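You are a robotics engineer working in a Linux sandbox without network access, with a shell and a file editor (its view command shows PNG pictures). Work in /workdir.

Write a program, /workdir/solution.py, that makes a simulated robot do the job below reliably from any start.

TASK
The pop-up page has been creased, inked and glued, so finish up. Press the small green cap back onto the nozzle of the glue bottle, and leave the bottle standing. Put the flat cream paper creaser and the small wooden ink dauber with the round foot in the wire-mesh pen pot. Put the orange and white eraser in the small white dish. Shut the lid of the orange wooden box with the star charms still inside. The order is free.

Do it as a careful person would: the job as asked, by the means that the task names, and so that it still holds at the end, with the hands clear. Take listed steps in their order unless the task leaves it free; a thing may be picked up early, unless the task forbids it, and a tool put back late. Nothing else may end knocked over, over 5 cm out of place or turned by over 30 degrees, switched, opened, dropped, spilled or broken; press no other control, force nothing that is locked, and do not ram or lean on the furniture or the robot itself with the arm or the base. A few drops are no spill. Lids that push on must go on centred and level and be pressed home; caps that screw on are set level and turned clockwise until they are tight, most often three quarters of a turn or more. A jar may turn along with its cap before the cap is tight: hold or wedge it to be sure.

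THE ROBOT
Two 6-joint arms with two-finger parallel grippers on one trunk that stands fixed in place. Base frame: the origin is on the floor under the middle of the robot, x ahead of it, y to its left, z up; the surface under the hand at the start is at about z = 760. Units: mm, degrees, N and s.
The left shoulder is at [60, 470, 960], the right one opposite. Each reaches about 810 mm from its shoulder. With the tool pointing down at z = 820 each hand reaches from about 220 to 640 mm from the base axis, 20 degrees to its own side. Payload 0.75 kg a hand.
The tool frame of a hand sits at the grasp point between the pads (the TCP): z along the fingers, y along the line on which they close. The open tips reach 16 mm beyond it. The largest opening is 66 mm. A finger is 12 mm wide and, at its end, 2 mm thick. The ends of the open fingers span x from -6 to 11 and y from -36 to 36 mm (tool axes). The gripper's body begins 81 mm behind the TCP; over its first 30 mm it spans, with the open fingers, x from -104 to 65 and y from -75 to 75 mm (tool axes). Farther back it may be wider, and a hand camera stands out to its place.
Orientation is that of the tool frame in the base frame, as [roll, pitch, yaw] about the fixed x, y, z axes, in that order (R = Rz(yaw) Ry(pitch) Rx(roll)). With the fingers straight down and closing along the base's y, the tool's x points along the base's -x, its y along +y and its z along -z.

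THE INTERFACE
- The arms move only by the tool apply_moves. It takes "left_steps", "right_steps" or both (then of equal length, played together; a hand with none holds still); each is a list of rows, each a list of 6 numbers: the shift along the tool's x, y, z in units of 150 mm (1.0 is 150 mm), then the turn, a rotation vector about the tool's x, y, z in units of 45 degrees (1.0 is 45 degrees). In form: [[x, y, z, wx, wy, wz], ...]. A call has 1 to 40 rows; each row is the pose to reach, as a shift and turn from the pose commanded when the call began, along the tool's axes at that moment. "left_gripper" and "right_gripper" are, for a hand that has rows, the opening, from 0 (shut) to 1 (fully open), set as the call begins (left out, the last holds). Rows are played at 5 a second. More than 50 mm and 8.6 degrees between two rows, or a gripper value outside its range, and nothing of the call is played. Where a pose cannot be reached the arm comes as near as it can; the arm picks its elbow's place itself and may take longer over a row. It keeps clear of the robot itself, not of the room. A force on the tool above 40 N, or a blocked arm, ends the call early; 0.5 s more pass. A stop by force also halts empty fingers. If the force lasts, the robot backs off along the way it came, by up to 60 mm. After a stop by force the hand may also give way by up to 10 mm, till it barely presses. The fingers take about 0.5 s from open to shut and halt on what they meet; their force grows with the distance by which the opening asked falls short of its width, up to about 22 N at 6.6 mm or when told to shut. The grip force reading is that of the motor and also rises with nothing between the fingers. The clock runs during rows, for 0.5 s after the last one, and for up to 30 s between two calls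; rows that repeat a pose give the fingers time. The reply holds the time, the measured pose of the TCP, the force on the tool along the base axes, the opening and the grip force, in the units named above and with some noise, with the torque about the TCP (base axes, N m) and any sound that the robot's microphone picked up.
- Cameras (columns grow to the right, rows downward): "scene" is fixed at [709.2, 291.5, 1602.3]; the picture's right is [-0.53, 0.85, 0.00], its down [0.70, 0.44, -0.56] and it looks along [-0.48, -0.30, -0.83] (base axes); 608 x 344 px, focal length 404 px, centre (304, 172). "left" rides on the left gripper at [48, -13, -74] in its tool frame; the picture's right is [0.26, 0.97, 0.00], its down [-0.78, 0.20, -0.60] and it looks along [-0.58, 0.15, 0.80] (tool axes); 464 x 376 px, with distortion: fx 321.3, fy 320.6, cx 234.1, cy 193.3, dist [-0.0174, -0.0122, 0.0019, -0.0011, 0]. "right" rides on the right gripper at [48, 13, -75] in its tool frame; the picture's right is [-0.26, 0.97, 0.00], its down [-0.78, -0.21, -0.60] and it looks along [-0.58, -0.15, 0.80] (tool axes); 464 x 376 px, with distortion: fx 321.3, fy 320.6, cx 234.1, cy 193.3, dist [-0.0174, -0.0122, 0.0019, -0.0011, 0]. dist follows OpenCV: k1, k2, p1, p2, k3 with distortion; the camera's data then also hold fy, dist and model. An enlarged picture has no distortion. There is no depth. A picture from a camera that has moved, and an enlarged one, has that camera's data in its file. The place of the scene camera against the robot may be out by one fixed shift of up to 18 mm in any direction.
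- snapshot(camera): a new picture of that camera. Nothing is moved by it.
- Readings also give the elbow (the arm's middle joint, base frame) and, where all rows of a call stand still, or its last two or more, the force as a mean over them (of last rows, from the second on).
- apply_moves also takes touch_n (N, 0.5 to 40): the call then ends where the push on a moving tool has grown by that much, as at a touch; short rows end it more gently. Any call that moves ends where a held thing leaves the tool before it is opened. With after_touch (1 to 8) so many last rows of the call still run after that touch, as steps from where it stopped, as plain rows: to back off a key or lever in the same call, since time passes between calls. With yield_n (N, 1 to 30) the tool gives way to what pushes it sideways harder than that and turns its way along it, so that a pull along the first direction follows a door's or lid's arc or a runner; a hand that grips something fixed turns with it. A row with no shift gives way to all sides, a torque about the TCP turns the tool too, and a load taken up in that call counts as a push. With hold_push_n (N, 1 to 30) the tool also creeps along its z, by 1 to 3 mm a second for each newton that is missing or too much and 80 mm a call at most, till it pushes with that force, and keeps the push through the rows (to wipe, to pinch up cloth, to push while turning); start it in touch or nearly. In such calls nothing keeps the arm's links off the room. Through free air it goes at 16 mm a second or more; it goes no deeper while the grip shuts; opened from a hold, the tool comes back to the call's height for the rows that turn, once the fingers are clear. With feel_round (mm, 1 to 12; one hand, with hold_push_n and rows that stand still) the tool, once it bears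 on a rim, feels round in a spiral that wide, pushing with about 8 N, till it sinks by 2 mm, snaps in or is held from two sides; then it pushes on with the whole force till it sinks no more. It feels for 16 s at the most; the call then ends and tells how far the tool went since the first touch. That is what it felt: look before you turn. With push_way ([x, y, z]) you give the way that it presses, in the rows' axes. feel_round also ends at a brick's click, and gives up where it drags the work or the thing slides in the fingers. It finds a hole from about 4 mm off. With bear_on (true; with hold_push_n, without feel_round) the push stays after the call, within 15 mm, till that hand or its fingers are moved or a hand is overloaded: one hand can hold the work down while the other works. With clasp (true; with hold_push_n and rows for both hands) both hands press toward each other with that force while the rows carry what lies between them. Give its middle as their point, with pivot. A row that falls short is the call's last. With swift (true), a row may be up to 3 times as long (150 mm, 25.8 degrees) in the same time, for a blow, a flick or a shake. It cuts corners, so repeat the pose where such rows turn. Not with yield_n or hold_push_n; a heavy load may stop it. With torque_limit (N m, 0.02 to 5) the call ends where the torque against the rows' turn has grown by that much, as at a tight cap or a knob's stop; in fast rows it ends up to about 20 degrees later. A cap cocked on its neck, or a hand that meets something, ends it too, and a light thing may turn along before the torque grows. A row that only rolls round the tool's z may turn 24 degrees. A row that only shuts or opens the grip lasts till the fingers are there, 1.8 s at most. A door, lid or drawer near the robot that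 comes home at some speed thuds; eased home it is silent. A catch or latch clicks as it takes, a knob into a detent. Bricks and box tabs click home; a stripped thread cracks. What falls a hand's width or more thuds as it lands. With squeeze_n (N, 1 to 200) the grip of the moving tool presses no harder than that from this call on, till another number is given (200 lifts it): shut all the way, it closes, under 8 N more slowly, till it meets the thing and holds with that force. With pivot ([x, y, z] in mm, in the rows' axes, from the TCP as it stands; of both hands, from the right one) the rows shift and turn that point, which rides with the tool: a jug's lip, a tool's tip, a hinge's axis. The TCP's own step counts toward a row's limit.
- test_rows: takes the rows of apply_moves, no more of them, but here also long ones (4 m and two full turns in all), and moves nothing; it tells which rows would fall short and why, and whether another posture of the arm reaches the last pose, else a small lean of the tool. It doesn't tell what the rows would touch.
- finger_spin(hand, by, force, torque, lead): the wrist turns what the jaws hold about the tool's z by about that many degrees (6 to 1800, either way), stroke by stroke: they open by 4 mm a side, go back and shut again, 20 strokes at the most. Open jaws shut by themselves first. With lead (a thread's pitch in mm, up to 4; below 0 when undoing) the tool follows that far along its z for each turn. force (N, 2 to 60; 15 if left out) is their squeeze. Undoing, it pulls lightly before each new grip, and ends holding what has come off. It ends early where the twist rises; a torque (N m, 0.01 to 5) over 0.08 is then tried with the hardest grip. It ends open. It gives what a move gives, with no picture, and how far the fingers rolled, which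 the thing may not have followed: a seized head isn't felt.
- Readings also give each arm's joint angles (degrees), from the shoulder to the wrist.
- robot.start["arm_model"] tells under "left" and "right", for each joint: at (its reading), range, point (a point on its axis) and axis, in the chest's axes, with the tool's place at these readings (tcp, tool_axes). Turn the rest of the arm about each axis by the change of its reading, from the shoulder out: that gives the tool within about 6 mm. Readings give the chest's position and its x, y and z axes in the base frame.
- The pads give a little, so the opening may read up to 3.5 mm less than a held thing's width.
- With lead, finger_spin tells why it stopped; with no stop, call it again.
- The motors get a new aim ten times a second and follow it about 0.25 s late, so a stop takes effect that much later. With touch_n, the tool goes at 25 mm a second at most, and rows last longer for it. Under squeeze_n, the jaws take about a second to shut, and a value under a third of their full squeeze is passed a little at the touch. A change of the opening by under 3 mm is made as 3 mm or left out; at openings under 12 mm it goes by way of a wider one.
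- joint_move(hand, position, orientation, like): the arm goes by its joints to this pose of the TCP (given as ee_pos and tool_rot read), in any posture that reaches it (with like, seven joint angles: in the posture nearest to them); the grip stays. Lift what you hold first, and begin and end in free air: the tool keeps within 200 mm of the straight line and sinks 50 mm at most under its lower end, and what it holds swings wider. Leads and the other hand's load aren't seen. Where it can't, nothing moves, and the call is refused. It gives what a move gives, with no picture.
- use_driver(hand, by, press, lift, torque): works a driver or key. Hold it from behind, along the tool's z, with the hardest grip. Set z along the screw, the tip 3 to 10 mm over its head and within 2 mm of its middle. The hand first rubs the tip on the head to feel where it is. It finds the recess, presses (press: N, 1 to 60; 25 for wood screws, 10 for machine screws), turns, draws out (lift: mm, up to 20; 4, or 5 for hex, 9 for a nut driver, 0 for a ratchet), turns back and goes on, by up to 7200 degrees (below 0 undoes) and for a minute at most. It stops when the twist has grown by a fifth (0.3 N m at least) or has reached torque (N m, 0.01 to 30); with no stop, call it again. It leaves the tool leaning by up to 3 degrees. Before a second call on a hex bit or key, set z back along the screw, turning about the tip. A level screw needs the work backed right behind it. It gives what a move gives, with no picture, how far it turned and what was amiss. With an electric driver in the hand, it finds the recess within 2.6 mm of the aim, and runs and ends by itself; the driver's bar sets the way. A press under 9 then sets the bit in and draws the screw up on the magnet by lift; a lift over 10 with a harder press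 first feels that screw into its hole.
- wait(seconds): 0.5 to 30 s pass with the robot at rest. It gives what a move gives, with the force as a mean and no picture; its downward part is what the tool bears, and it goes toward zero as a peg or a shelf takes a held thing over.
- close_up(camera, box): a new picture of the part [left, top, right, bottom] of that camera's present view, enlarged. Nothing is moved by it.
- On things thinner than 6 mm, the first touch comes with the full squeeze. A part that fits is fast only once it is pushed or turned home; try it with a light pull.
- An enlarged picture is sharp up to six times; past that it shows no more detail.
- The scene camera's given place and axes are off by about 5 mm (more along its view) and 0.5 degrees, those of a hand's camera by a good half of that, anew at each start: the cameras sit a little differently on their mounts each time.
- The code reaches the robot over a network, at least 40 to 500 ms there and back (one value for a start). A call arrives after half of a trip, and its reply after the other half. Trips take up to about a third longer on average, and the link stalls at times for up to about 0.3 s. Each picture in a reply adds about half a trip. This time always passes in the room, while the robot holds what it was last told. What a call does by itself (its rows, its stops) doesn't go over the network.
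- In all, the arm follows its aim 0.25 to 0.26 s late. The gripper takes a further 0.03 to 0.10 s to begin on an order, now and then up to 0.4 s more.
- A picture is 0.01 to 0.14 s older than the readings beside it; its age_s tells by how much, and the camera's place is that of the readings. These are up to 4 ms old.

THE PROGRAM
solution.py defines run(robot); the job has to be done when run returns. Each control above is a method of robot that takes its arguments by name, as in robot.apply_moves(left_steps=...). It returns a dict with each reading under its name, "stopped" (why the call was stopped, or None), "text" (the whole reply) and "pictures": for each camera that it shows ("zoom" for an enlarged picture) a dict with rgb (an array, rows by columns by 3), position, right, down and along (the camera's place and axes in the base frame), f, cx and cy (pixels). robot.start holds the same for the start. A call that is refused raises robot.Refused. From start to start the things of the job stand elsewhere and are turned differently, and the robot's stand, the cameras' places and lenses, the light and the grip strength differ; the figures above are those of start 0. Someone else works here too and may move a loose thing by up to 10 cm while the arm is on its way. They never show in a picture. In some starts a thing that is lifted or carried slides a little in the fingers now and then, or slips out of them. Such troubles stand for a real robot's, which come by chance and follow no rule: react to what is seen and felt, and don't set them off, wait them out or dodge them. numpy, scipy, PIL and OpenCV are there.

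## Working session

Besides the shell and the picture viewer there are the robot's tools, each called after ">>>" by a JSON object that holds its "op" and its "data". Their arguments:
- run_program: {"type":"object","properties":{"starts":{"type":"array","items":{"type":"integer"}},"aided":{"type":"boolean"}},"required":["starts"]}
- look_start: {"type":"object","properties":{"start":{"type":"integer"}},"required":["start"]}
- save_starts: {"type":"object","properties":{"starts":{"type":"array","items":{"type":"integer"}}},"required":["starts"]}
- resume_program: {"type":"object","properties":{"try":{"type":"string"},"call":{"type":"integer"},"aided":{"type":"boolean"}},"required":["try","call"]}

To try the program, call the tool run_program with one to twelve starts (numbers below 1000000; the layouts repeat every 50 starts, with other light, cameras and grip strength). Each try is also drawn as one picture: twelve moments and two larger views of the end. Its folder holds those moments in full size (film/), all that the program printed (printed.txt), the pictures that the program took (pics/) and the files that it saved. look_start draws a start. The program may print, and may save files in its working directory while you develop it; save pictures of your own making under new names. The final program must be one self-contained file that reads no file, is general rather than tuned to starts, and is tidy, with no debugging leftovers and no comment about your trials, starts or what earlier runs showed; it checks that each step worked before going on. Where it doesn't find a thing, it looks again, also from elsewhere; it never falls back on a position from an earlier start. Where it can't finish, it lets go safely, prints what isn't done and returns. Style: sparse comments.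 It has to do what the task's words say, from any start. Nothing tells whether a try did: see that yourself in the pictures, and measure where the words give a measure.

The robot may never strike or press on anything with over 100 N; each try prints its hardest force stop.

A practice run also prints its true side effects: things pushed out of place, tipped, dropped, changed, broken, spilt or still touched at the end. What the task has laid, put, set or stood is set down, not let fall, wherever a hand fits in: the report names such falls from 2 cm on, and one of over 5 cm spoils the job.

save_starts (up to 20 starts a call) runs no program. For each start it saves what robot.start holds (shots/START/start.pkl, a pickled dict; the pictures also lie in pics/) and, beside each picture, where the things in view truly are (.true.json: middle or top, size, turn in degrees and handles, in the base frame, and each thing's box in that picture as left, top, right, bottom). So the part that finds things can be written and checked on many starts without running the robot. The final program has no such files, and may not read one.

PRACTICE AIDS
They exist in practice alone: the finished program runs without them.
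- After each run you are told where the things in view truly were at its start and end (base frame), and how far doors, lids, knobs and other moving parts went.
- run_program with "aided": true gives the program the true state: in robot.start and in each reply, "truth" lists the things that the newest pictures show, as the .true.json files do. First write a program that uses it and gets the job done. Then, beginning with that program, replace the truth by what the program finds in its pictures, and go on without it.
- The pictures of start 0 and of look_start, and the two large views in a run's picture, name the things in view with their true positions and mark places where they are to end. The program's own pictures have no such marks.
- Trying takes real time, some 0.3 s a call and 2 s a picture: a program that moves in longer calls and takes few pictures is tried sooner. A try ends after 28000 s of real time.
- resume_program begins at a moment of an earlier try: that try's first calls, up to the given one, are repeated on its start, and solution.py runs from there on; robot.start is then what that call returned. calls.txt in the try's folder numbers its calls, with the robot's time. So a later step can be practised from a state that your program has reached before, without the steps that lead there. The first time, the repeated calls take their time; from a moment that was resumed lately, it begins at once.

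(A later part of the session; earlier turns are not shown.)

```bash
cd /workdir; ls; ls runs | tail -20; wc -l src/*.py; cat dev/rep.sh; cat dev/trace.py
```

```text
dev
pics
runs
shots
solution.py
src
start0
024_start29
024_start3
024_start4
024_start5
025_start53
025_start55
025_start56
025_start57
025_start58
025_start59
025_start60
025_start61
026_start56
026_start62
026_start63
026_start64
026_start65
026_start66
026_start67
026_start68
   90 src/10_geometry.py
  224 src/20_arm.py
   81 src/30_camera.py
  184 src/40_calibration.py
  132 src/50_things.py
  185 src/55_seeing.py
  211 src/60_planning.py
  129 src/62_goals.py
  183 src/65_world.py
  281 src/70_job.py
 1700 total
#!/bin/bash
# dev/rep.sh run_dirs: one compact block of notable events for each
for d in "$@"; do echo "== ${d#runs/} $(grep -h END $d/trace.txt | cut -c5-)"; grep -h "PRINT\|STOP\|stopped in\|False [0-9N\[t]\|Error\|RELOC\|MOVED \(trinket\|pen\|glue bottle\|wooden\)" $d/trace.txt | grep -v "snapped False\|All done" | cut -c1-${W:-150}; done


# dev only: tracing
import pickle, time, traceback, resource
np.set_printoptions(suppress=True, precision=1, linewidth=190)
_log = open('trace.txt', 'w')
def log(*a): _print(*a, file=_log, flush=True)
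_print = print
def print(*a): _print(*a); log('PRINT', *a)
TN = {'eraser':'eraser','dish':'trinket dish','bottle':'glue bottle','cap':'glue cap','dauber':'ink dauber','pot':'pen pot','creaser':'bone folder','box':'wooden trinket box'}
class Spy:
    def __init__(self, robot): self.robot = robot; self.start = robot.start; self.n = 0; self.last = robot.start; self.Refused = robot.Refused; self.truth = {}; SPY.append(self)
    def __getattr__(self, name):
        def call(**k):
            r = getattr(self.robot, name)(**k); self.n += 1
            for t in r.get('truth') or []:
                old = self.truth.get(t['name']); t['call'] = self.n; self.truth[t['name']] = t
                if old and t['name'] in TN.values() and norm(np.subtract(old['centre'], t['centre'])) > 4 and not any(a.load and TN[a.load.name] == t['name'] for a in ARMS):
                    log('   MOVED', t['name'], old['centre'], '@%d' % old['call'], t['centre'], 't%d' % t['tilt'], '@%d' % self.n)
            if name != 'close_up':
                self.last = r
                extra = [l for l in r['text'].split('\n') if l and not any(l.startswith(p) for p in ('left_', 'right_', 'time_s', 'chest', 'truth', 'left joints allow', 'right joints allow', 'stops so far', 'stopped in'))]
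                if r['stopped'] or any(l not in SEEN_LINES or 'heard' in l for l in extra):
                    SEEN_LINES.update(extra)
                    log('   call', self.n, name, r['stopped'], extra)
            return r
        return call
ARMS = []; SPY = []; SEEN_LINES = set()
def true(t):
    x = SPY[0].truth.get(TN[t.name])
    return 'true %s y%s t%s @%d' % (x['centre'], x['yaw'], x['tilt'], x['call']) if x else ''
def believed(t, pose):
    P = t.points; return '%s y%.0f t%.0f' % (carry(pose, (P.min(0) + P.max(0))[None]/2)[0], np.degrees(np.arctan2(pose[1, 0], pose[0, 0])), angle_between(pose[:3, 2], UP))
def say(arm, tag):
    r = arm.reply
    log('#%d' % arm.robot.n, tag, 't%.0f' % r['time_s'], arm.side, 'tip', carry(arm.pose, FINGERTIPS[None])[0], 'F', arm.reading('wrist_force'), 'w', arm.width)
def wrap(cls, name, after):
    f = getattr(cls, name)
    def g(self, *a, **k):
        r = f(self, *a, **k); after(self, r, *a); return r
    setattr(cls, name, g)
wrap(World, 'identify', lambda W, r, t, *a: log('identify', t.name, r, None if t.pose is None else believed(t, t.pose), '%.2f' % t.fit, getattr(t, 'angle', ''), true(t)))
wrap(World, 'calibrate', lambda W, r: log('calibrated; bare', W.bare, 'call', SPY[0].n, 'links', len(W.calibration.links), W.calibration.errors))
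wrap(World, 'measure_lid', lambda W, r, V: (log('lid', W.things['box'].angle, SPY[0].truth.get('trinket box lid')), len(V) < 5 and dump('lid', W.things['box'], W.things['box'].pose, V)))
wrap(Job, 'plan_pick', lambda J, r, goal, *a: log('plan', goal.thing.name, type(goal).__name__, '%.1f' % r[0], r[1].arm.side, r[2]))
wrap(Job, 'pick', lambda J, arm, *a: say(arm, 'picked'))
wrap(Job, 'approach', lambda J, way, arm, t, w, cost, u: log('   approach', u, 'cost %.1f' % cost(u[None])[0], 'q', arm.solve(way[0]).round(), 'tilt %.0f' % tilt_of(way[0])))
wrap(Job, 'put', lambda J, r, arm, goal: (say(arm, 'put'), log('   at', believed(goal.thing, goal.thing.pose))))
wrap(Hand, 'grip', lambda arm, r, *a: say(arm, 'grip %.0f' % a[0]))
wrap(Goal, 'coloured_area', lambda g, r, *a: log('   area', a[0], r))
for G in (InDish, StandingInPot, LeaningInPot, OnNozzle): wrap(G, 'reached', lambda g, r, V: (log('reached', g.thing.name, r, true(g.thing), '|', true(g.target)), dump('check', g.thing, g.thing.pose, V, g.target.pose)))
_dump = open('views.pkl', 'wb')
def dump(tag, t, pose, views, tool=None):
    pickle.dump(dict(tag=tag, name=t.name, pose=pose, rest=t.rest, fit=t.fit, tool=tool, call=SPY[0].n, truth=dict(SPY[0].truth),
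                     views=[dict(rgb=v.rgb, f=v.f, centre=v.centre, size=v.size, pose=v.pose, wood=v.camera.wood, cam=v.camera.name) for v in views]), _dump); _dump.flush()
_track = World.track
def track(self, t, views):
    p = t.pose; r = _track(self, t, views); d = place(t.pose) - place(p)
    log('   track', t.name, r, d, 'fit %.2f/%.2f' % (fit_of(t.parts, t.pose, views), t.fit), 'call', SPY[0].n, believed(t, t.pose), true(t))
    dump('track', t, t.pose, views)
    return r
World.track = track
_cp = World.check_places
def cp(self, views, ignored):
    P = {t: t.pose for t in self.things.values()}; _cp(self, views, ignored)
    for t, p in P.items():
        if t.pose is not p: log('   RELOCATED', t.name, place(t.pose) - place(p), 'fit %.2f/%.2f' % (fit_of(t.parts, t.pose, views), t.fit), 'call', SPY[0].n, believed(t, t.pose), true(t)); dump('moved', t, t.pose, views)
World.check_places = cp
_pics = World.pictures
def pics(self, *a): LAST[:] = V = _pics(self, *a); return V
World.pictures = pics; LAST = []
_insp = World.inspect_load
def insp(self, arm):
    h = arm.in_hand; _insp(self, arm); t = arm.load; f = lambda h: fit_of(t.shaded_parts, arm.pose @ h, LAST)
    log('   slid', as_vector(inverse(h) @ arm.in_hand), 'fit %.2f>%.2f' % (f(h), f(arm.in_hand)), 'call', arm.robot.n, believed(t, arm.pose @ arm.in_hand), true(t)); dump('load', t, arm.pose @ arm.in_hand, LAST, (arm.pose, h))
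World.inspect_load = insp
_inc = Calibration.include
def inc(self, view):
    arm = view.camera.arm; p = arm.pose; n = len(self.links); _inc(self, view)
    log('   include', len(self.links[-1][1]) if len(self.links) > n else 0, carry(arm.pose, FINGERTIPS[None])[0] - carry(p, FINGERTIPS[None])[0])
Calibration.include = inc
_run = run
def run(robot):
    t0 = time.time()
    try: _run(Spy(robot))
    except Exception: log(traceback.format_exc()); raise
    finally: log('END t%.0f' % SPY[0].last['time_s'], 'calls', SPY[0].n, 'real %.0f' % (time.time() - t0), 'cpu %.0f' % time.process_time(), 'MB', resource.getrusage(0).ru_maxrss // 1024)

_moves = open('moves.pkl', 'wb'); _play = Arm.play
def play(self, commands, **k):
    m, c = self.motors.copy(), self.command.copy(); r = _play(self, commands, **k); import sys
    pickle.dump(dict(side=self.side, m0=m, c0=c, m1=self.motors.copy(), c1=self.command.copy(), rows=np.array(commands), by=sys._getframe(1).f_code.co_name, off=self.offsets.copy(), call=SPY[0].n, F=self.reading('wrist_force'), stopped=r, wanted=sys._getframe(1).f_locals.get('wanted')), _moves); _moves.flush()
    return r
Arm.play = play

_sink = Arm.sink
def sink(self, p, h):
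    r = _sink(self, p, h); log('   sink to %.1f' % h, carry(self.pose, p[None])[0], 'F', self.reading('wrist_force')); return r
Arm.sink = sink
_press = Arm.press
def press(self, pose, p, forces, enough=lambda: False):
    rows = []
    def e():
        r = enough()
        if not r or not rows or rows[-1][-1] != '!': rows.append('%s F%.0f%s' % ((carry(self.pose, p[None])[0] - carry(pose, p[None])[0]).round(1).tolist(), self.reading('wrist_force')[2], '!' if r else ''))
        return r
    _press(self, pose, p, forces, e); log('   press', ' '.join(rows), 'snapped', self.snapped, 'z %.1f' % self.height(p))
Arm.press = press
wrap(Hand, '__init__', lambda arm, r, *a: ARMS.append(arm))
_check = Hand.check
def check(self, stopped):
    if stopped or (self.load and self.width < 2.5): say(self, 'STOP')
    _check(self, stopped)
Hand.check = check
```

```bash
cd /workdir; cat src/70_job.py
```

```text
# ---------------------------------------------------------------- the job

class Hand(Arm):
    """An arm that knows what it holds, and how to move over the table."""

    load = in_hand = way = None

    def check(self, stopped):
        if self.load and self.width < 2.5:
            name, self.load = self.load.name, None
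            raise Trouble(f'the {name} slipped out of the fingers')
        if stopped:
            raise Trouble(f'the arm stopped: {stopped}')

    def lifted(self, poses):
        bottom = lowest(poses, hand_spheres(self, OPENING))
        if self.load:
            bottom = np.minimum(bottom, lowest(poses @ self.in_hand, thing_spheres(self.load)))
        return lifted(self, poses, bottom)

    def travel(self, target):
        """Goes from one pose high over the table to another."""
        path = subdivide(np.array([self.joints, self.solve(target)]), 12)
        if np.abs(path[-1] - path[0]).max() > 3:
            raised = self.solve(self.lifted(self.forward(path)))
            raised += 360 * np.round((path - raised) / 360)
            self.check(self.follow(np.clip(raised, *(self.limits + self.offsets[:, None] + [-4, 4]).T)[1:], 36))

    def go_to(self, x, y, z, heading, tilt):
        self.travel(shift(x, self.sign * y, z) @ aim(self.sign * heading, tilt))

    def along(self, way, step=20.0):
        self.check(self.follow(np.vstack([self.line(end, start) for start, end in zip([self.pose, *way], way)]), step))

    def arrive(self, target, sideways=1.0, vertical=3.0):
        self.settle(carry(target, FINGERTIPS[None])[0], FINGERTIPS, np.array([sideways, sideways, vertical]))

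    def press_home(self, contact, point, depth, force):
        """Brings a point of the tool straight down on its place at the contact pose, and presses until something snaps."""
        goal = carry(contact, point[None])[0]
        self.settle(goal + depth * UP, point, np.array([0.7, 0.7, 4]))
        for height in (9, -7):
            self.check(self.sink(point, goal[2] + height))
            if not -4 < self.height(point) - goal[2] < max(height, 1) + 4.5:
                raise Trouble('the hand came down beside its aim')
        touch = self.height(point)
        self.press(contact, point, range(4, force + 1, 2), lambda: self.snapped or self.height(point) < touch - 4)

    def rise(self):
        """Goes back to a safe height by the way that it came."""
        if self.way is not None:
            higher = self.way[self.way[:, 2, 3] > self.pose[2, 3] + 3]
            if len(higher):
                self.along(higher, 15)
        if self.lifted(self.pose)[2, 3] > self.pose[2, 3] + 8:
            self.along([self.lifted(self.pose)])
        self.way = None
        self.anchor()


class Job:
    def __init__(self, robot):
        self.refusal = robot.Refused
        self.arms = [Hand(robot, side) for side in ('left', 'right')]
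        self.world = World(robot, self.arms)
        self.things = self.world.things

    def attempt(self, step, *arguments):
        """Whether the step succeeded within a few tries."""
        for _ in range(8):
            try:
                for arm in self.arms:
                    arm.rise()
                step(*arguments)
                return True
            except (Trouble, self.refusal) as trouble:
                print(f'Setback: {trouble}.')
        return False

    def look_around(self):
        views = self.world.calibrate()
        for thing in self.things.values():
            self.world.identify(thing, views)
        for view in views:
            view.levels.clear()

    def holder(self, thing):
        return next((arm for arm in self.arms if arm.load is thing), None)

    def locate(self, thing):
        if thing.pose is None and not self.holder(thing):
            self.free_hands()
            if not self.world.look_for(thing):
                raise Trouble(f'the {thing.name} is nowhere to be seen')

    def require_way(self, thing, cost):
        """Where there seems to be no way to a thing, it or its neighbours may have been misjudged."""
        if cost >= IMPOSSIBLE:
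            self.world.look_for(thing)
            raise Trouble(f'there is no free way to the {thing.name}')

    def free_hands(self):
        for arm in self.arms:
            if arm.load:
                self.put(arm, Aside(arm.load, self.world))
                arm.rise()

    def park(self, *arms):
        for arm in arms:
            arm.go_to(*PARKING)

    def approach(self, arm, target, ways, cost, numbers):
        """Brings the hand to the standoff of the way that the numbers give, looking before each stage."""

        def plan():
            if cost(numbers[None])[0] >= IMPOSSIBLE:
                raise Trouble('the way is not free')
            return ways(numbers[None])[0]

        way = plan()
        self.park(*(other for other in self.arms if other is not arm))
        arm.travel(way[-1])
        for last in (False, True):
            seen = self.world.watch(arm, target)
            if last and not seen:
                target.pose = None
                raise Trouble(f'the {target.name} is not where it was')
            if last and arm.load:
                self.world.inspect_load(arm)
            before, way = way, plan()
            if np.abs(as_vector(inverse(before[0]) @ way[0])).max() > 14:
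                raise Trouble('something has shifted')
            arm.way = way
            arm.along(way[STANDOFF:STANDOFF + 1] if last else way[:STANDOFF - 1:-1])
        return way

    def reach_for(self, target, moves):
        """Brings the shut fingers to the standoff of the cheapest of the moves. Returns that move, its numbers and its way."""
        self.free_hands()
        cost, numbers, move = cheapest((*optimise(move.cost, move.LOW, move.HIGH), move) for move in moves)
        self.require_way(target, cost)
        move.arm.grip(0)
        return move, numbers, self.approach(move.arm, target, move.ways, move.cost, numbers)

    def shut_box(self):
        box = self.things['box']
        self.locate(box)
        if box.angle > Box.SHUT:
            stroke, numbers, way = self.reach_for(box, [LidStroke(arm, box, self.world) for arm in self.arms])
            arm = stroke.arm
            arm.along(way[STANDOFF - 1::-1], 12)
            arm.way = None
            arm.along(stroke.arcs(numbers[None])[0, -2::-1], 8)
            arm.press(arm.pose, FINGERTIPS, [4, 8])
            arm.rise()
            self.world.measure_lid(self.world.inspect(arm, place(box.pose) + 30 * UP, 180))
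        if box.angle > Box.SHUT:
            raise Trouble('the lid is still open')

    def plan_pick(self, goal):
        """The cost, the grasps and the numbers of the best grasp, of either hand, from which the goal can be reached."""

        def plan(arm, play):
            def cost(numbers):
                in_hand = inverse(grasps.poses(numbers[:, :4])[0]) @ goal.thing.pose
                return grasps.cost(numbers[:, :4]) + goal.cost(arm, numbers[:, 4:], in_hand)

            grasps = Grasps(arm, goal.thing, self.world, play)
            total, numbers = optimise(cost, grasps.LOW + goal.LOW, grasps.HIGH + goal.HIGH)
            return total, grasps, numbers[:4]

        plans = [plan(arm, 20) for arm in self.arms]
        if cheapest(plans)[0] > AWKWARD:
            plans += [plan(arm, 9) for arm in self.arms]
        return cheapest(plans)

    def pick(self, grasps, numbers):
        arm, thing = grasps.arm, grasps.thing
        arm.grip(grasps.opening)
        way = self.approach(arm, thing, grasps.ways, grasps.cost, numbers)
        arm.along(way[STANDOFF - 1:0:-1], 12)
        arm.arrive(way[1])
        arm.along(way[:1], 5)
        arm.arrive(way[0], 1.2, 1.6)
        arm.grip(0, rows=5)
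        if abs(arm.width - thing.width + 1) > 5:
            arm.grip(grasps.opening)
            thing.pose = None
            raise Trouble(f'the fingers missed the {thing.name}')
        in_hand = inverse(arm.pose) @ thing.pose
        off_centre = np.interp(numbers[3], [0, 1], carry(in_hand, thing.grips)[:, 1])
        arm.load, arm.in_hand, thing.pose = thing, shift(y=-off_centre) @ in_hand, None
        arm.rise()
        return arm

    def put(self, arm, goal):
        def cost(numbers):
            return goal.cost(arm, numbers, arm.in_hand)

        thing, (_, numbers) = arm.load, optimise(cost, goal.LOW, goal.HIGH)
        way = self.approach(arm, goal.target, lambda numbers: goal.ways(arm, numbers, arm.in_hand), cost, numbers)
        goal.insert(arm, way)
        thing.pose, thing.loose, arm.load = arm.pose @ arm.in_hand, goal.target is None, None
        if thing.loose:
            thing.rest, thing.pose = thing.rests[0], goal.poses(numbers[None])[0][0]
        arm.grip(arm.width + goal.RELEASE, rows=5)
        arm.along(way[1:STANDOFF + 1], 10)

    def take(self, goal):
        """Picks the goal's thing up, by way of a free spot if it lies awkwardly. Returns the arm that holds it."""
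        self.free_hands()
        cost, *grasp = self.plan_pick(goal)
        if cost > AWKWARD:
            detour, *first_grasp = self.plan_pick(Aside(goal.thing, self.world))
            if detour < min(cost - AWKWARD / 2, IMPOSSIBLE):
                self.pick(*first_grasp)
                self.free_hands()
                cost, *grasp = self.plan_pick(goal)
        self.require_way(goal.thing, cost)
        return self.pick(*grasp)

    def transfer(self, goal):
        thing = goal.thing
        self.locate(goal.target)
        arm = self.holder(thing)
        if goal.done or (thing.pose is None and arm is None and self.verify(goal)):
            return
        self.locate(thing)
        if arm is None or optimise(lambda numbers: goal.cost(arm, numbers, arm.in_hand), goal.LOW, goal.HIGH)[0] >= IMPOSSIBLE:
            arm = self.take(goal)
        self.put(arm, goal)
        arm.rise()
        if not self.verify(goal):
            raise Trouble(f'the {thing.name} is not in its place')

    def verify(self, goal):
        """Whether a look shows the thing in its place; if not, it counts as lost."""
        self.free_hands()
        height, span, slant = goal.VIEW
        arm = min(self.arms, key=lambda arm: norm(place(arm.pose) - goal.target.middle))
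        self.park(*(other for other in self.arms if other is not arm))
        goal.thing.pose, goal.thing.loose = None, False
        views = self.world.inspect(arm, place(goal.target.pose) + height * UP, span, slant)
        goal.done = self.world.track(goal.target, views) and goal.reached(views)
        if not goal.done:
            goal.thing.pose = None
        return goal.done

    def cap_bottle(self, goal):
        """A tight cap slides in the fingers before it snaps on; the shut fingertips then press on its top."""
        self.transfer(goal)
        if not any(arm.snapped for arm in self.arms):
            pokes = [Poke(arm, goal.target, goal.SEAT + goal.thing.size, self.world) for arm in self.arms]
            poke, numbers, way = self.reach_for(goal.target, pokes)
            goal.done = False
            goal.thing.pose = None
            poke.arm.press_home(way[0], poke.edge(numbers[1]), poke.DEPTH, 30)
            poke.arm.rise()
            if not (self.verify(goal) and poke.arm.snapped):
                raise Trouble('the cap has not snapped on')

    def tasks(self):
        things, world = self.things, self.world
        return {
            'shut the lid of the box': (self.shut_box,),
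            'put the eraser in the dish': (self.transfer, InDish(things['eraser'], things['dish'], world)),
            'press the cap onto the bottle': (self.cap_bottle, OnNozzle(things['cap'], things['bottle'], world)),
            'put the dauber in the pen pot': (self.transfer, StandingInPot(things['dauber'], things['pot'], world)),
            'put the creaser in the pen pot': (self.transfer, LeaningInPot(things['creaser'], things['pot'], world)),
        }


def run(robot):
    job = Job(robot)
    tasks = job.tasks()
    if job.attempt(job.look_around):
        for _ in range(2):
            tasks = {name: task for name, task in tasks.items() if not job.attempt(*task)}
    job.attempt(job.free_hands)
    job.attempt(job.park, *job.arms)
    print('Not done: ' + '; '.join(tasks) + '.' if tasks else 'All done.')
```

```bash
cd /workdir; cat src/62_goals.py src/20_arm.py
```

```text
# ---------------------------------------------------------------- where things go

class Goal:
    """Places for a thing. A subclass gives the bounds of its numbers, and the thing's poses with their costs."""

    DEPTH, RELEASE, CARE = 40.0, 12.0, 0.2
    VIEW = 15, 140, 0  # height, span and slant of the look that checks the result

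    def __init__(self, thing, target, world):
        self.thing, self.target, self.world, self.done = thing, target, world, False

    def direction(self, poses):
        return np.broadcast_to(UP, place(poses).shape)

    def obstacles(self):
        return self.world.obstacles(self.thing)

    def ways(self, arm, numbers, in_hand):
        poses = self.poses(numbers)[0]
        tools = poses @ inverse(in_hand)
        bottom = np.minimum(lowest(tools, hand_spheres(arm, self.thing.width)), lowest(poses, thing_spheres(self.thing)))
        return way_out(arm, tools, self.DEPTH * self.direction(poses), bottom)

    def cost(self, arm, numbers, in_hand):
        ways = self.ways(arm, numbers, in_hand)
        standoff = ways[:, STANDOFF]
        return (risk(arm, ways, self.thing.width + self.RELEASE, self.obstacles(), (self.thing, in_hand, 2))
                + self.CARE * blindness(arm, standoff, place(standoff @ in_hand), self.world.scene)
                + self.poses(numbers)[1] + (tilt_of(standoff) / 30) ** 2)

    def insert(self, arm, way):
        arm.arrive(way[STANDOFF], 2, 5)
        arm.along(way[STANDOFF - 1:0:-1], 10)
        arm.arrive(way[1], 2, 4)
        arm.along(way[:1], 5)

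    def coloured_area(self, colour, radius, heights, views):
        """The most square millimetres of the colour that one view shows in one level over the target."""
        x, y = grid(*[np.arange(-radius, radius, 2)] * 2)
        disc = np.c_[x, y, 0 * x][np.hypot(x, y) < radius] + place(self.target.pose)
        return 4 * max(has_colour(colour, disc + UP * height, [view], 0.7).sum() for height in heights for view in views)


class InDish(Goal):
    LOW, HIGH = [-180, -25], [180, 25]
    FLOOR = 5.0

    def poses(self, numbers):
        yaw, pitch = numbers.T
        poses = shift(*place(self.target.pose)) @ turn('z', yaw) @ turn('y', pitch) @ self.thing.rest
        return set_on(poses, thing_spheres(self.thing), self.target.pose[2, 3] + self.FLOOR + 1.5), (pitch / 6) ** 2

    def reached(self, views):
        self.thing.pose = shift(z=self.FLOOR) @ self.target.pose
        return self.coloured_area('orange', 44, [10, 16, 22], views) > 200


class StandingInPot(Goal):
    LOW, HIGH = [-180, -10, -20, -20, 1], [180, 10, 20, 20, 12]
    DEPTH, RELEASE, FLOOR = 112.0, 5.0, 4.0
    VIEW = 50, 160, 0

    def poses(self, numbers):
        yaw, lean, x, y, drop = numbers.T
        poses = shift(x, y) @ shift(*place(self.target.pose)) @ turn('z', yaw) @ turn('y', lean)
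        return set_on(poses, thing_spheres(self.thing), self.target.pose[2, 3] + self.FLOOR + drop), (lean / 3) ** 2 + (drop / 4) ** 2

    def reached(self, views):
        floor = place(self.target.pose) + self.FLOOR * UP
        self.thing.pose = best([(shift(*floor), SEEN), search(self.thing, np.eye(4), views[:1], spots_between(floor - 24, floor + 25, floor[2]))])[0]
        return self.coloured_area('wooden', 32, [self.FLOOR], views[:1]) > 300


class LeaningInPot(Goal):
    LOW, HIGH = [-180, -25, -32, -32], [180, 25, 32, 32]
    DEPTH, FLOOR = 120.0, 4.0
    VIEW = 70, 160, 0

    def direction(self, poses):
        return poses[..., :3, 0]

    def poses(self, numbers):
        yaw, lean, x, y = numbers.T
        poses = shift(x, y) @ shift(*place(self.target.pose)) @ turn('z', yaw) @ turn('y', lean - 90) @ shift(75, 0, -3)
        return set_on(poses, thing_spheres(self.thing), self.target.pose[2, 3] + self.FLOOR + 3), 0.0

    def reached(self, views):
        """Seen from above, a thing that leans in the pot hides a stretch of the grey rim."""
        heading, radius = grid(np.arange(0, 360, 2), np.arange(37, 43, 0.7))
        rim = place(self.target.pose @ turn('z', heading) @ shift(radius, 0, 98))
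        tints = sample(features(views[0], 0)[0], views[0].project(rim)[None], -5)
        warmth = tints[0, :, :2].sum(1).reshape(180, -1).min(1)
        self.thing.pose = self.target.pose @ turn('z', 2.0 * warmth.argmax()) @ shift(-35, 0, self.FLOOR) @ turn('y', -54) @ shift(75)
        return np.sum(warmth > np.median(warmth) + 0.085) > 2


class OnNozzle(Goal):
    LOW, HIGH = [-180], [180]
    DEPTH, CARE, SEAT = 32.0, 1.0, 152.0
    VIEW = 150, 110, 45

    def poses(self, numbers):
        return shift(*place(self.target.pose) + self.SEAT * UP) @ turn('z', numbers[:, 0]), 0.0

    def obstacles(self):
        return self.world.obstacles(self.thing, self.target)

    def insert(self, arm, way):
        arm.press_home(way[0], place(arm.in_hand), self.DEPTH, 14)

    def reached(self, views):
        self.thing.pose, fit = refine(self.thing.parts, self.poses(np.zeros((1, 1)))[0][0], views)
        return fit > 2 * SEEN


class Aside(Goal):
    """A free spot between the arms, from which the thing can be taken anew."""

    LOW, HIGH = [-180, 0, -330], [180, 1, 330]

    def __init__(self, thing, world):
        super().__init__(thing, None, world)

    def poses(self, numbers):
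        yaw, x, y = numbers.T
        x = np.interp(x, [0, 1], self.world.bare + [self.thing.size / 2 + 20, -30])
        return shift(x, y, TABLE + 1) @ turn('z', yaw) @ self.thing.rests[0], ((x - 330) / 60) ** 2 + (y / 70) ** 2


# ---------------------------------------------------------------- arms

OPENING = 66.0
SCATTER = np.array([0.08, 0.2, 0.15, 0.1, 0.1, 0.1])
STIFFNESS = np.array([43.0, 265, 227, 10, 37, 10])  # N m a radian


class Arm:
    """One arm. The motors read the joint angles less self.offsets; self.flaws bend the arm a little more."""

    def __init__(self, robot, side):
        self.robot, self.side = robot, side
        self.sign = 1 if side == 'left' else -1
        model = robot.start['arm_model'][side]
        points = np.array(model['point']) + robot.start['chest position']
        tool = make_pose(Rotation.from_matrix(np.transpose(model['tool_axes'])),
                         np.add(model['tcp'], robot.start['chest position']))
        self.shoulder = points[1]
        self.lengths = norm(np.diff([points[1], points[3], points[5], place(tool)], axis=0))
        self.motors = self.solve(tool)
        self.limits = self._limits(model)
        self.command, self.command_known = self.motors.copy(), False
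        self.offsets, self.flaws = np.zeros(6), np.zeros(self.flaw_basis(self.motors).shape[1])
        self.camera = Camera(robot, self)
        self.reply, self.snapped = robot.start, False

    def _limits(self, model):
        joints = [0, 1, 3, 4, 5, 6]
        axes = [frame[:3, k] for frame, k in zip(self.frames(self.motors), (2, 1, 1, 0, 1, 0))]
        sense = np.sign(np.sum(axes * np.array(model['axis'])[joints], axis=1))
        ends = np.array(model['range'])[joints] - np.array(model['at'])[joints, None]
        limits = np.sort(self.motors[:, None] + sense[:, None] * ends) + [6, -6]
        # Keep off the stretched elbow and the straight wrist.
        limits[2, 0], limits[4, 0] = 24, 14
        return limits

    def frames(self, q):
        q = np.moveaxis(q, -1, 0)
        waist = shift(*self.shoulder) @ turn('z', q[0])
        upper = waist @ turn('y', q[1])
        elbow = upper @ shift(self.lengths[0]) @ turn('y', q[2])
        forearm = elbow @ turn('x', q[3])
        wrist = forearm @ shift(self.lengths[1]) @ turn('y', q[4])
        return waist, upper, elbow, forearm, wrist, wrist @ turn('x', q[5])

    def forward(self, q):
        return self.frames(q)[5] @ shift(self.lengths[2]) @ turn('y', 90)

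    def solve(self, pose):
        a, b, c = self.lengths
        d = place(pose) - c * pose[..., :3, 2] - self.shoulder
        waist = np.arctan2(d[..., 1], d[..., 0])
        elbow = np.arccos(np.clip((norm(d) ** 2 - a * a - b * b) / (2 * a * b), -1, 1))
        upper = -np.arctan2(d[..., 2], norm(d[..., :2])) - np.arctan2(b * np.sin(elbow), a + b * np.cos(elbow))
        m = turn('y', -np.degrees(upper + elbow)) @ turn('z', -np.degrees(waist)) @ pose @ turn('y', -90)
        return np.degrees(np.stack([waist, upper, elbow, np.arctan2(m[..., 1, 0], -m[..., 2, 0]),
                                    np.arccos(np.clip(m[..., 0, 0], -1, 1)),
                                    np.arctan2(m[..., 0, 1], m[..., 0, 2])], -1))

    def flaw_basis(self, q):
        """How likely faults of the links and gears shift and turn the tool, one in each column."""
        columns, tool = [], inverse(self.forward(q))
        for frame, angle in zip(tool @ self.frames(q), np.radians(q)):
            axes = frame[:3, :3]
            shifts = np.vstack([axes, np.zeros((3, 3))])
            turns = np.vstack([np.radians(np.cross(place(frame), axes.T)).T, axes])
            fault = np.hstack([0.5 * shifts, 0.15 * turns])
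            columns += [fault, fault * np.sin(angle), fault * np.cos(angle)]
        return np.hstack(columns)

    def flaw(self, q):
        return nudge(self.flaw_basis(q) @ self.flaws)

    def joints_for(self, pose):
        return self.solve(pose @ inverse(self.flaw(self.solve(pose))))

    def leeway(self, q):
        """Degrees left to the nearest joint limit."""
        motors = q - self.offsets
        return np.minimum(motors - self.limits[:, 0], self.limits[:, 1] - motors).min(-1)

    @property
    def joints(self):
        return self.motors + self.offsets

    @property
    def pose(self):
        return self.forward(self.joints) @ self.flaw(self.joints)

    @property
    def width(self):
        return self.reading('width')

    def reading(self, name):
        return np.array(self.reply[f'{self.side}_{name}'], float)

    def read(self, reply):
        self.reply = reply
        self.snapped |= bool(re.search('heard:.*snap', reply['text']))
        rotation = Rotation.from_euler('xyz', self.reading('tool_rot'), degrees=True)
        self.motors = self.solve(make_pose(rotation, self.reading('ee_pos')))

    def anchor(self):
        """Rows are steps from the commanded pose, which only a joint move makes known. Needs free air."""
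        if not self.command_known:
            pose = self.forward(self.motors)
            angles = Rotation.from_matrix(pose[:3, :3]).as_euler('xyz', degrees=True)
            self.command, self.command_known = self.motors.copy(), True
            self.read(self.robot.joint_move(hand=self.side, position=place(pose).tolist(), orientation=angles.tolist(),
                                            like=self.reading('joint angles').tolist()))

    def play(self, commands, **options):
        """Plays rows of motor angles. Returns why they were cut short, if they were."""
        commands = self._within_step_limits(commands)
        for first in range(0, len(commands), 40):
            part = np.array(commands[first:first + 40])
            steps = inverse(self.forward(self.command)) @ self.forward(part)
            rows = [(as_vector(step) / np.repeat([150, 45], 3)).tolist() for step in steps]
            reply = self.robot.apply_moves(**{f'{self.side}_steps': rows}, **options)
            self.read(reply)
            stopped = reply['stopped'] or ('out of reach' if 'approached as far as' in reply['text'] else None)
            if stopped:
                self.command, self.command_known = self.motors.copy(), False
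                return stopped
            self.command = part[-1]
        return None

    def _within_step_limits(self, commands):
        rows = []
        for before, row in zip([self.command, *commands], commands):
            step = as_vector(inverse(self.forward(before)) @ self.forward(row))
            rows.extend(subdivide(np.array([before, row]), int(max(norm(step[:3]) / 44, norm(step[3:]) / 7.6)) + 1)[1:])
        return rows

    def friction(self, q):
        """How far the command has to lead each joint to turn it backward, and forward."""
        reach = norm((place(self.frames(q)[4]) - self.shoulder)[:2])
        return (-np.array([0.13, 0.35 + reach / 230, 0.68, 0.17, 0.27, 0.17]),
                np.array([0.13, 0.0, 0.08, 0.15, 0.27, 0.17]))

    def follow(self, path, step=30.0, **options):
        """Moves through joint angles, leading each joint by the lag that its friction causes."""
        fine = subdivide(np.vstack([self.joints, path]), 40)
        poses = self.forward(fine)
        spans = np.maximum(norm(np.diff(place(poses), axis=0)) / step,
                           norm(np.diff(poses[:, :3, :3], axis=0).reshape(-1, 9)) / 0.15)
        progress = np.r_[0, np.cumsum(spans)]
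        count = int(progress[-1]) + 1
        # The last rows of a long move are shorter, so that the arm does not overshoot.
        marks = np.arange(1, count + 1) if count < 3 else np.r_[1:count, count - 0.4, count - 0.1, count]
        rows = np.stack([np.interp(marks * progress[-1] / count, progress, joint) for joint in fine.T], -1)
        lag, commands = self.command - self.motors, []
        for before, row in zip([self.joints, *rows], rows):
            lag = np.clip(lag + 25 * (row - before), *self.friction(row))
            commands.append(row - self.offsets + lag)
        return self.play(commands, **options)

    def line(self, target, start=None):
        """Joint angles along the straight way to the target."""
        start = self.pose if start is None else start
        way = as_vector(inverse(start) @ target)
        count = int(max(norm(way[:3]) / 10, norm(way[3:]) / 5)) + 1
        return np.array([self.joints_for(start @ nudge(way * k / count)) for k in range(1, count + 1)])

    def jacobian(self, point):
        """Millimetres by which a point of the tool moves for each degree of each joint."""
        points = carry(self.forward(self.joints + 0.01 * np.eye(7, 6)), point[None])[:, 0]
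        return (points[:6] - points[6]).T / 0.01

    def settle(self, goal, point, slack, tries=6):
        """Brings a point of the tool to within the slack of the goal, in each axis, as the readings tell.

        A joint that moves stops a little off its aim, so only as few joints move as are worth it.
        """
        for _ in range(tries):
            error, slopes = (goal - carry(self.pose, point[None])[0]) / slack, self.jacobian(point) / np.reshape(slack, (-1, 1))
            if norm(error) < 1:
                break
            choices = []
            for moving in itertools.product((0, 1), (0, 1), (0, 1), (0, 1), (0, 1), [0]):
                own = slopes * moving
                step = np.linalg.solve(own.T @ own + np.diag([0.1, 0.1, 0.1, 2, 2, 2]), own.T @ error)
                choices.append((error @ (error - own @ step) + np.sum((own * SCATTER) ** 2), step))
            wanted = min(choices, key=lambda choice: choice[0])[1]
            if not wanted.any():
                break
            lag, (backward, forward) = self.command - self.motors, self.friction(self.joints)
            lag = np.select([wanted > 0, wanted < 0], [np.maximum(lag, forward - 0.1), np.minimum(lag, backward + 0.1)], lag)
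            self.play([self.motors + wanted + np.clip(lag, backward - 0.4, forward + 0.4)] * 2)

    def height(self, point):
        return carry(self.pose, point[None])[0, 2]

    def sink(self, point, height):
        """Lowers a point of the tool with the shoulder alone, so that friction keeps the other joints in place."""
        depth = max(self.height(point) - height, 0)
        commands = np.tile(self.motors + np.mean(self.friction(self.joints), 0), (int(depth / 2.5) + 1, 1))
        commands[:, 1] = self.motors[1] - np.linspace(0, depth, len(commands) + 1)[1:] / self.jacobian(point)[2, 1]
        return self.play(commands)

    def press(self, pose, point, forces, enough=lambda: False):
        """Pushes a point of the tool down with each force in turn, keeps the soft joints from yielding sideways, and eases off."""
        lead = self.command - self.motors
        for force in [*forces, 0]:
            if force and enough():
                continue
            wanted = self.joints_for(shift(z=self.height(point) - carry(pose, point[None])[0, 2]) @ pose)
            lead += 0.6 * (wanted - self.joints)
            torques = -force * np.degrees(self.jacobian(point)[2]) / 1000
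            if self.play([wanted - self.offsets + lead + np.degrees(torques / STIFFNESS)] * 2):
                break

    def grip(self, opening, rows=3):
        """A stop by force halts the fingers and relaxes the arm, so they are then told once more."""
        for _ in range(2):
            if not self.play([self.command] * rows, **{f'{self.side}_gripper': min(float(opening) / OPENING, 1.0)}):
                break


def subdivide(corners, parts):
    marks = np.linspace(0, len(corners) - 1, (len(corners) - 1) * parts + 1)
    return np.stack([np.interp(marks, np.arange(len(corners)), column) for column in corners.T], -1)
```

```bash
cd /workdir; cat src/65_world.py; dev/rep.sh runs/026*
```

```text
# ---------------------------------------------------------------- the table and what is on it

RECOGNISED = {'cap': 0.19, 'bottle': 0.18, 'dauber': 0.2, 'pot': 0.25, 'dish': 0.3, 'eraser': 0.26, 'creaser': 0.33, 'box': 0.2}
# Place, heading and tilt of the left hand for looking over the table; the right hand mirrors them.
LOOKOUTS = [(300, 380, 1010, 0, -10), (260, 230, 1020, 0, -5), (270, 70, 1020, -10, 0), (400, 200, 1000, -80, 0),
            (430, 300, 1000, -140, -10)]
ODD_LOOKOUTS = [(310, 290, 1010, -80, 25), (290, 320, 1000, -180, -40), (320, 10, 1010, 130, -40), (500, 360, 1010, -160, 15),
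                (300, 40, 1000, -140, -30), (450, 240, 1010, 40, -40), (400, 20, 1000, 80, -40), (320, 150, 1000, 50, 20),
                (350, 290, 1000, 140, -40), (390, 380, 1000, 100, -40)]
PARKING = (240, 470, 1080, 0, 0)


class World:
    """Knows where the things are, and keeps that up to date from pictures."""

    def __init__(self, robot, arms):
        self.arms, self.scene = arms, Camera(robot)
        self.things = {thing.name: thing for thing in sorted(make_things(), key=lambda thing: -thing.size)}
        self.room = Thing('room', [], [Block([-200, -700, 600], [182, 700, TABLE + 72])])
        self.room.pose = np.eye(4)

    def obstacles(self, *ignored):
        return [thing for thing in (self.room, *self.things.values()) if thing.pose is not None and thing not in ignored]

    def scene_mosaic(self):
        """As few enlarged pictures as cover the work area."""
        frame, views = self.scene.present_frame(), []
        pixels = frame.project(np.transpose(grid(*(np.arange(a + 20, b, 20) for a, b in WORK_AREA.T), [TABLE])))
        pixels, half = pixels[frame.contains(pixels)], frame.size / 6
        middles = np.transpose(grid(*(np.linspace(a, b - a, 25) for a, b in zip(half, frame.size))))
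        while len(pixels) > 8:
            covered = np.all(np.abs(pixels - middles[:, None]) < half - 2, -1)
            best = covered.sum(1).argmax()
            views.append(self.scene.shoot(middles[best], 3))
            pixels = pixels[~covered[best]]
        return views

    def survey(self, lookouts):
        """Pictures of the whole table from the scene camera, and from each hand at the lookouts."""
        for arm in self.arms:
            arm.go_to(*PARKING)
        scene_views, hand_views = self.scene_mosaic(), []
        for arm in self.arms:
            arm.grip(OPENING)
            for lookout in lookouts:
                arm.go_to(*lookout)
                hand_views.append(arm.camera.shoot())
            arm.go_to(*PARKING)
        return scene_views, hand_views

    def calibrate(self):
        """Returns the pictures that it took."""
        fingertips = []
        for arm in self.arms:
            arm.go_to(*LOOKOUTS[0])
            arm.grip(46)
            view = arm.camera.shoot(arm.camera.frame.centre - [0, 43], 2)
            fingertips.append((view, arm.width, find_finger_corners(view, arm.width)))
        scene_views, hand_views = self.survey(LOOKOUTS + ODD_LOOKOUTS)
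        self.calibration = Calibration(self.arms, scene_views, fingertips)
        if not self.calibration.solve(hand_views):
            raise Trouble('the cameras could not be matched to each other')
        views = scene_views + hand_views
        for camera in (self.scene, *(arm.camera for arm in self.arms)):
            camera.wood = wood_tint([view for view in views if view.camera is camera])
        self.mark_clutter(scene_views)
        return views

    def mark_clutter(self, views):
        """The craft things lie beyond the bare strip of the table."""
        images, middle = [from_above(view) for view in views], np.abs(MAP_CORNER[1] + np.arange(MAP_SHAPE[1])) < 250
        share = sum(bare_wood(*image) @ middle for image in images) / (sum(1.0 * valid @ middle for _, valid in images) + 1)
        self.bare = MAP_CORNER[0] + np.flatnonzero(share > 0.25)[[0, -1]]
        self.room.solids += [Block([self.bare[1] + 6, -700, 600], [900, 700, MAT - 2]),
                             Block([self.bare[1] + 110, -700, 600], [900, 700, TABLE + 65])]

    def free_spots(self, thing, low, high, height=TABLE):
        spots = spots_between(low, high, height)
        for other in self.obstacles(thing, self.room):
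            spots = spots[gap_to(other, spots[:, None] + 6 * UP, 0) > 0]
        return spots

    def surfaces(self, thing):
        """All spots on which a thing may have come down."""
        near, far = self.bare
        spots = [self.free_spots(thing, (near - 10, -580), (far + 10, 580)), spots_between((far, -580), (far + 140, 580), MAT)]
        for other, reach, height in ((self.things['dish'], 24, 5), (self.things['box'], 44, 35)):
            if other.pose is not None:
                spots.append(spots_between(place(other.pose) - reach, place(other.pose) + reach, TABLE + height))
        return np.vstack(spots)

    def identify(self, thing, views):
        """Whether the thing shows anywhere, in any of the ways it may rest."""
        mark_cover(views, self.obstacles(thing))
        fallen = thing.fit and thing.grips is not None
        spots = self.surfaces(thing) if fallen else self.free_spots(thing, *WORK_AREA)
        pose, fit, rest = best((*search(thing, rest, views, spots), rest) for rest in thing.rests)
        if fit < RECOGNISED[thing.name]:
            return False
        if fallen and not thing.is_round:
            pose, fit = best([(pose, fit + 0.05), match_leaning(thing, pose, views)])
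        thing.pose, thing.rest, thing.fit, thing.loose = pose, rest, fit, True
        if isinstance(thing, Box):
            self.measure_lid(views)
        return True

    def look_for(self, wanted):
        """Whether a new look over the whole table, with empty hands, shows the thing."""
        views = sum(self.survey(LOOKOUTS), [])
        self.check_places(views, wanted)
        return self.identify(wanted, views)

    def measure_lid(self, views):
        box, face = self.things['box'], np.transpose(grid([-60, -45, -30], np.arange(-40, 41, 10), [2]))

        def fit(angle):
            lid = box.pose @ Box.HINGE @ turn('y', angle)
            return agreement([Box.LID], lid[None], views, 1.5)[0][0] * has_colour('orange', carry(lid, face), views, 0.6).mean()

        box.set_lid(max(range(0, 114, 2), key=fit))

    def track(self, thing, views):
        """Whether the pictures show the thing at or near its place, which they then correct."""
        mark_cover(views, self.obstacles(thing))
        pose, fit = best(refine(thing.parts, thing.pose, views, yaw_step=thing.yaw_step(thing.pose), grains=grains)
                         for grains in (COARSE + FINE, FINE))
        if fit < 0.6 * thing.fit and in_sight(thing, thing.pose, views):
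            pose, fit = best([(pose, fit), self.search_nearby(thing, views)])
        if fit > 0.75 * RECOGNISED[thing.name]:
            thing.pose = pose
        return thing.pose is pose

    def check_places(self, views, ignored):
        """Corrects the place of each loose thing that is clearly gone from there and clearly seen nearby."""
        for thing in self.obstacles(self.room, ignored):
            mark_cover(views, self.obstacles(thing))
            if (thing.loose and in_sight(thing, thing.pose, views)
                    and refine(thing.parts, thing.pose, views, grains=FINE)[1] < 0.3 * thing.fit):
                pose, fit = self.search_nearby(thing, views)
                if fit > 0.6 * thing.fit and in_sight(thing, pose, views):
                    thing.pose = pose

    def search_nearby(self, thing, views):
        pose, fit = search(thing, thing.rest, views, self.free_spots(thing, thing.middle - 125, thing.middle + 125, thing.bottom))
        return pose, fit * (fit > RECOGNISED[thing.name])

    def pictures(self, arm, point, span):
        return [self.scene.shoot_at(point, span), arm.camera.shoot_at(point, span)]

    def watch(self, arm, wanted):
        """Looks whether anything has been moved. Returns whether the wanted thing was seen at rest."""
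        views = [self.scene.shoot_at(np.r_[WORK_AREA.mean(0), TABLE], 750), arm.camera.shoot()]
        self.calibration.include(views[1])
        self.check_places(views, wanted)
        if wanted is None:
            return True
        for span in (wanted.size + 90, wanted.size + 200, wanted.size + 90):
            before = wanted.pose
            if self.track(wanted, [self.scene.shoot_at(wanted.middle, span), views[1]]) and norm(place(wanted.pose) - place(before)) < 3:
                return True
            views[1] = arm.camera.shoot()
        return False

    def inspect(self, arm, point, span, slant=0):
        """Pictures of the point from the hand, at that slant from straight above, and from the scene camera."""
        tools = set_on(aim(*grid(np.arange(-180, 180, 15), np.arange(-30, 41, 5))), hand_spheres(arm, OPENING), SAFE_HEIGHT)
        cameras = tools @ arm.camera.mount
        sights = cameras[:, :3, :3] @ [0, -0.25, 1]
        tools = moved(tools, point - place(cameras) - sights * ((point[2] - cameras[:, 2, 3]) / sights[:, 2])[:, None])
        cost = (risk(arm, np.stack([tools, tools], 1), OPENING, self.obstacles()) + norm(arm.solve(tools) - arm.joints) / 100
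                + ((angle_between(sights, -UP) - slant) / 8) ** 2)
        arm.grip(OPENING)
        arm.travel(tools[cost.argmin()])
        view = arm.camera.shoot_at(point, span)
        arm.go_to(*PARKING)
        return [view, self.scene.shoot_at(point, span)]

    def inspect_load(self, arm):
        thing = arm.load
        views = self.pictures(arm, carry(arm.pose @ arm.in_hand, thing.points).mean(0), thing.size + 40)
        arm.in_hand = match_load(thing, arm.pose, arm.in_hand, views)


== 026_start56 t467 calls 267 real 766 cpu 114 MB 404
== 026_start62 t486 calls 265 real 777 cpu 119 MB 397
== 026_start63 t572 calls 330 real 899 cpu 129 MB 415
PRINT Setback: the hand came down beside its aim.
PRINT Setback: the hand came down beside its aim.
PRINT Setback: the hand came down beside its aim.
PRINT Setback: the hand came down beside its aim.
== 026_start64 t445 calls 288 real 743 cpu 121 MB 408
PRINT Setback: the hand came down beside its aim.
== 026_start65 t493 calls 302 real 801 cpu 134 MB 415
   call 205 apply_moves stopped in row 1 (left hand): the held thing left the tool; the commanded pose is now the measured one []
#205 STOP t334 left tip [ 451.8  147.4 1003.7] F [ 7.8 -6.5  3.8] w 0.0
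PRINT Setback: the dauber slipped out of the fingers.
PRINT Setback: the fingers missed the creaser.
reached creaser False true [304.0, 416.0, 763.0] y-129.0 t0 @233 | true [454.0, 145.0, 809.0] y-7.0 t0 @233
== 026_start66 t485 calls 295 real 792 cpu 124 MB 432
PRINT Setback: something has shifted.
reached creaser False true [489.0, -2.0, 826.0] y-30.0 t56 @290 | true [483.0, 4.0, 809.0] y46.0 t0 @290
PRINT Setback: the creaser is not in its place.
== 026_start67 t544 calls 266 real 809 cpu 119 MB 416
== 026_start68 t639 calls 330 real 877 cpu 127 MB 408
   track eraser False [0. 0. 0.] fit 0.00/0.50 call 108 [ 309.4 -144.7  766. ] y-105 t0 true [330.0, -212.0, 766.0] y-105.0 t0 @108
   track eraser False [0. 0. 0.] fit 0.00/0.50 call 110 [ 309.4 -144.7  766. ] y-105 t0 true [330.0, -212.0, 766.0] y-105.0 t0 @110
   track eraser False [0. 0. 0.] fit 0.00/0.50 call 112 [ 309.4 -144.7  766. ] y-105 t0 true [330.0, -212.0, 766.0] y-105.0 t0 @112
PRINT Setback: the eraser is not where it was.
reached eraser False true [330.0, -212.0, 766.0] y-105.0 t0 @119 | true [380.0, 169.0, 773.0] y-127.0 t0 @119
   call 166 apply_moves stopped in row 1 (right hand): the force on the tool passed its limit at 49 N (the readings are from after the stop); the comm
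   MOVED trinket dish [380.0, 169.0, 773.0] @183 [378.0, 166.0, 778.0] t13 @184
   MOVED trinket dish [378.0, 166.0, 778.0] @184 [380.0, 169.0, 773.0] t0 @185
```

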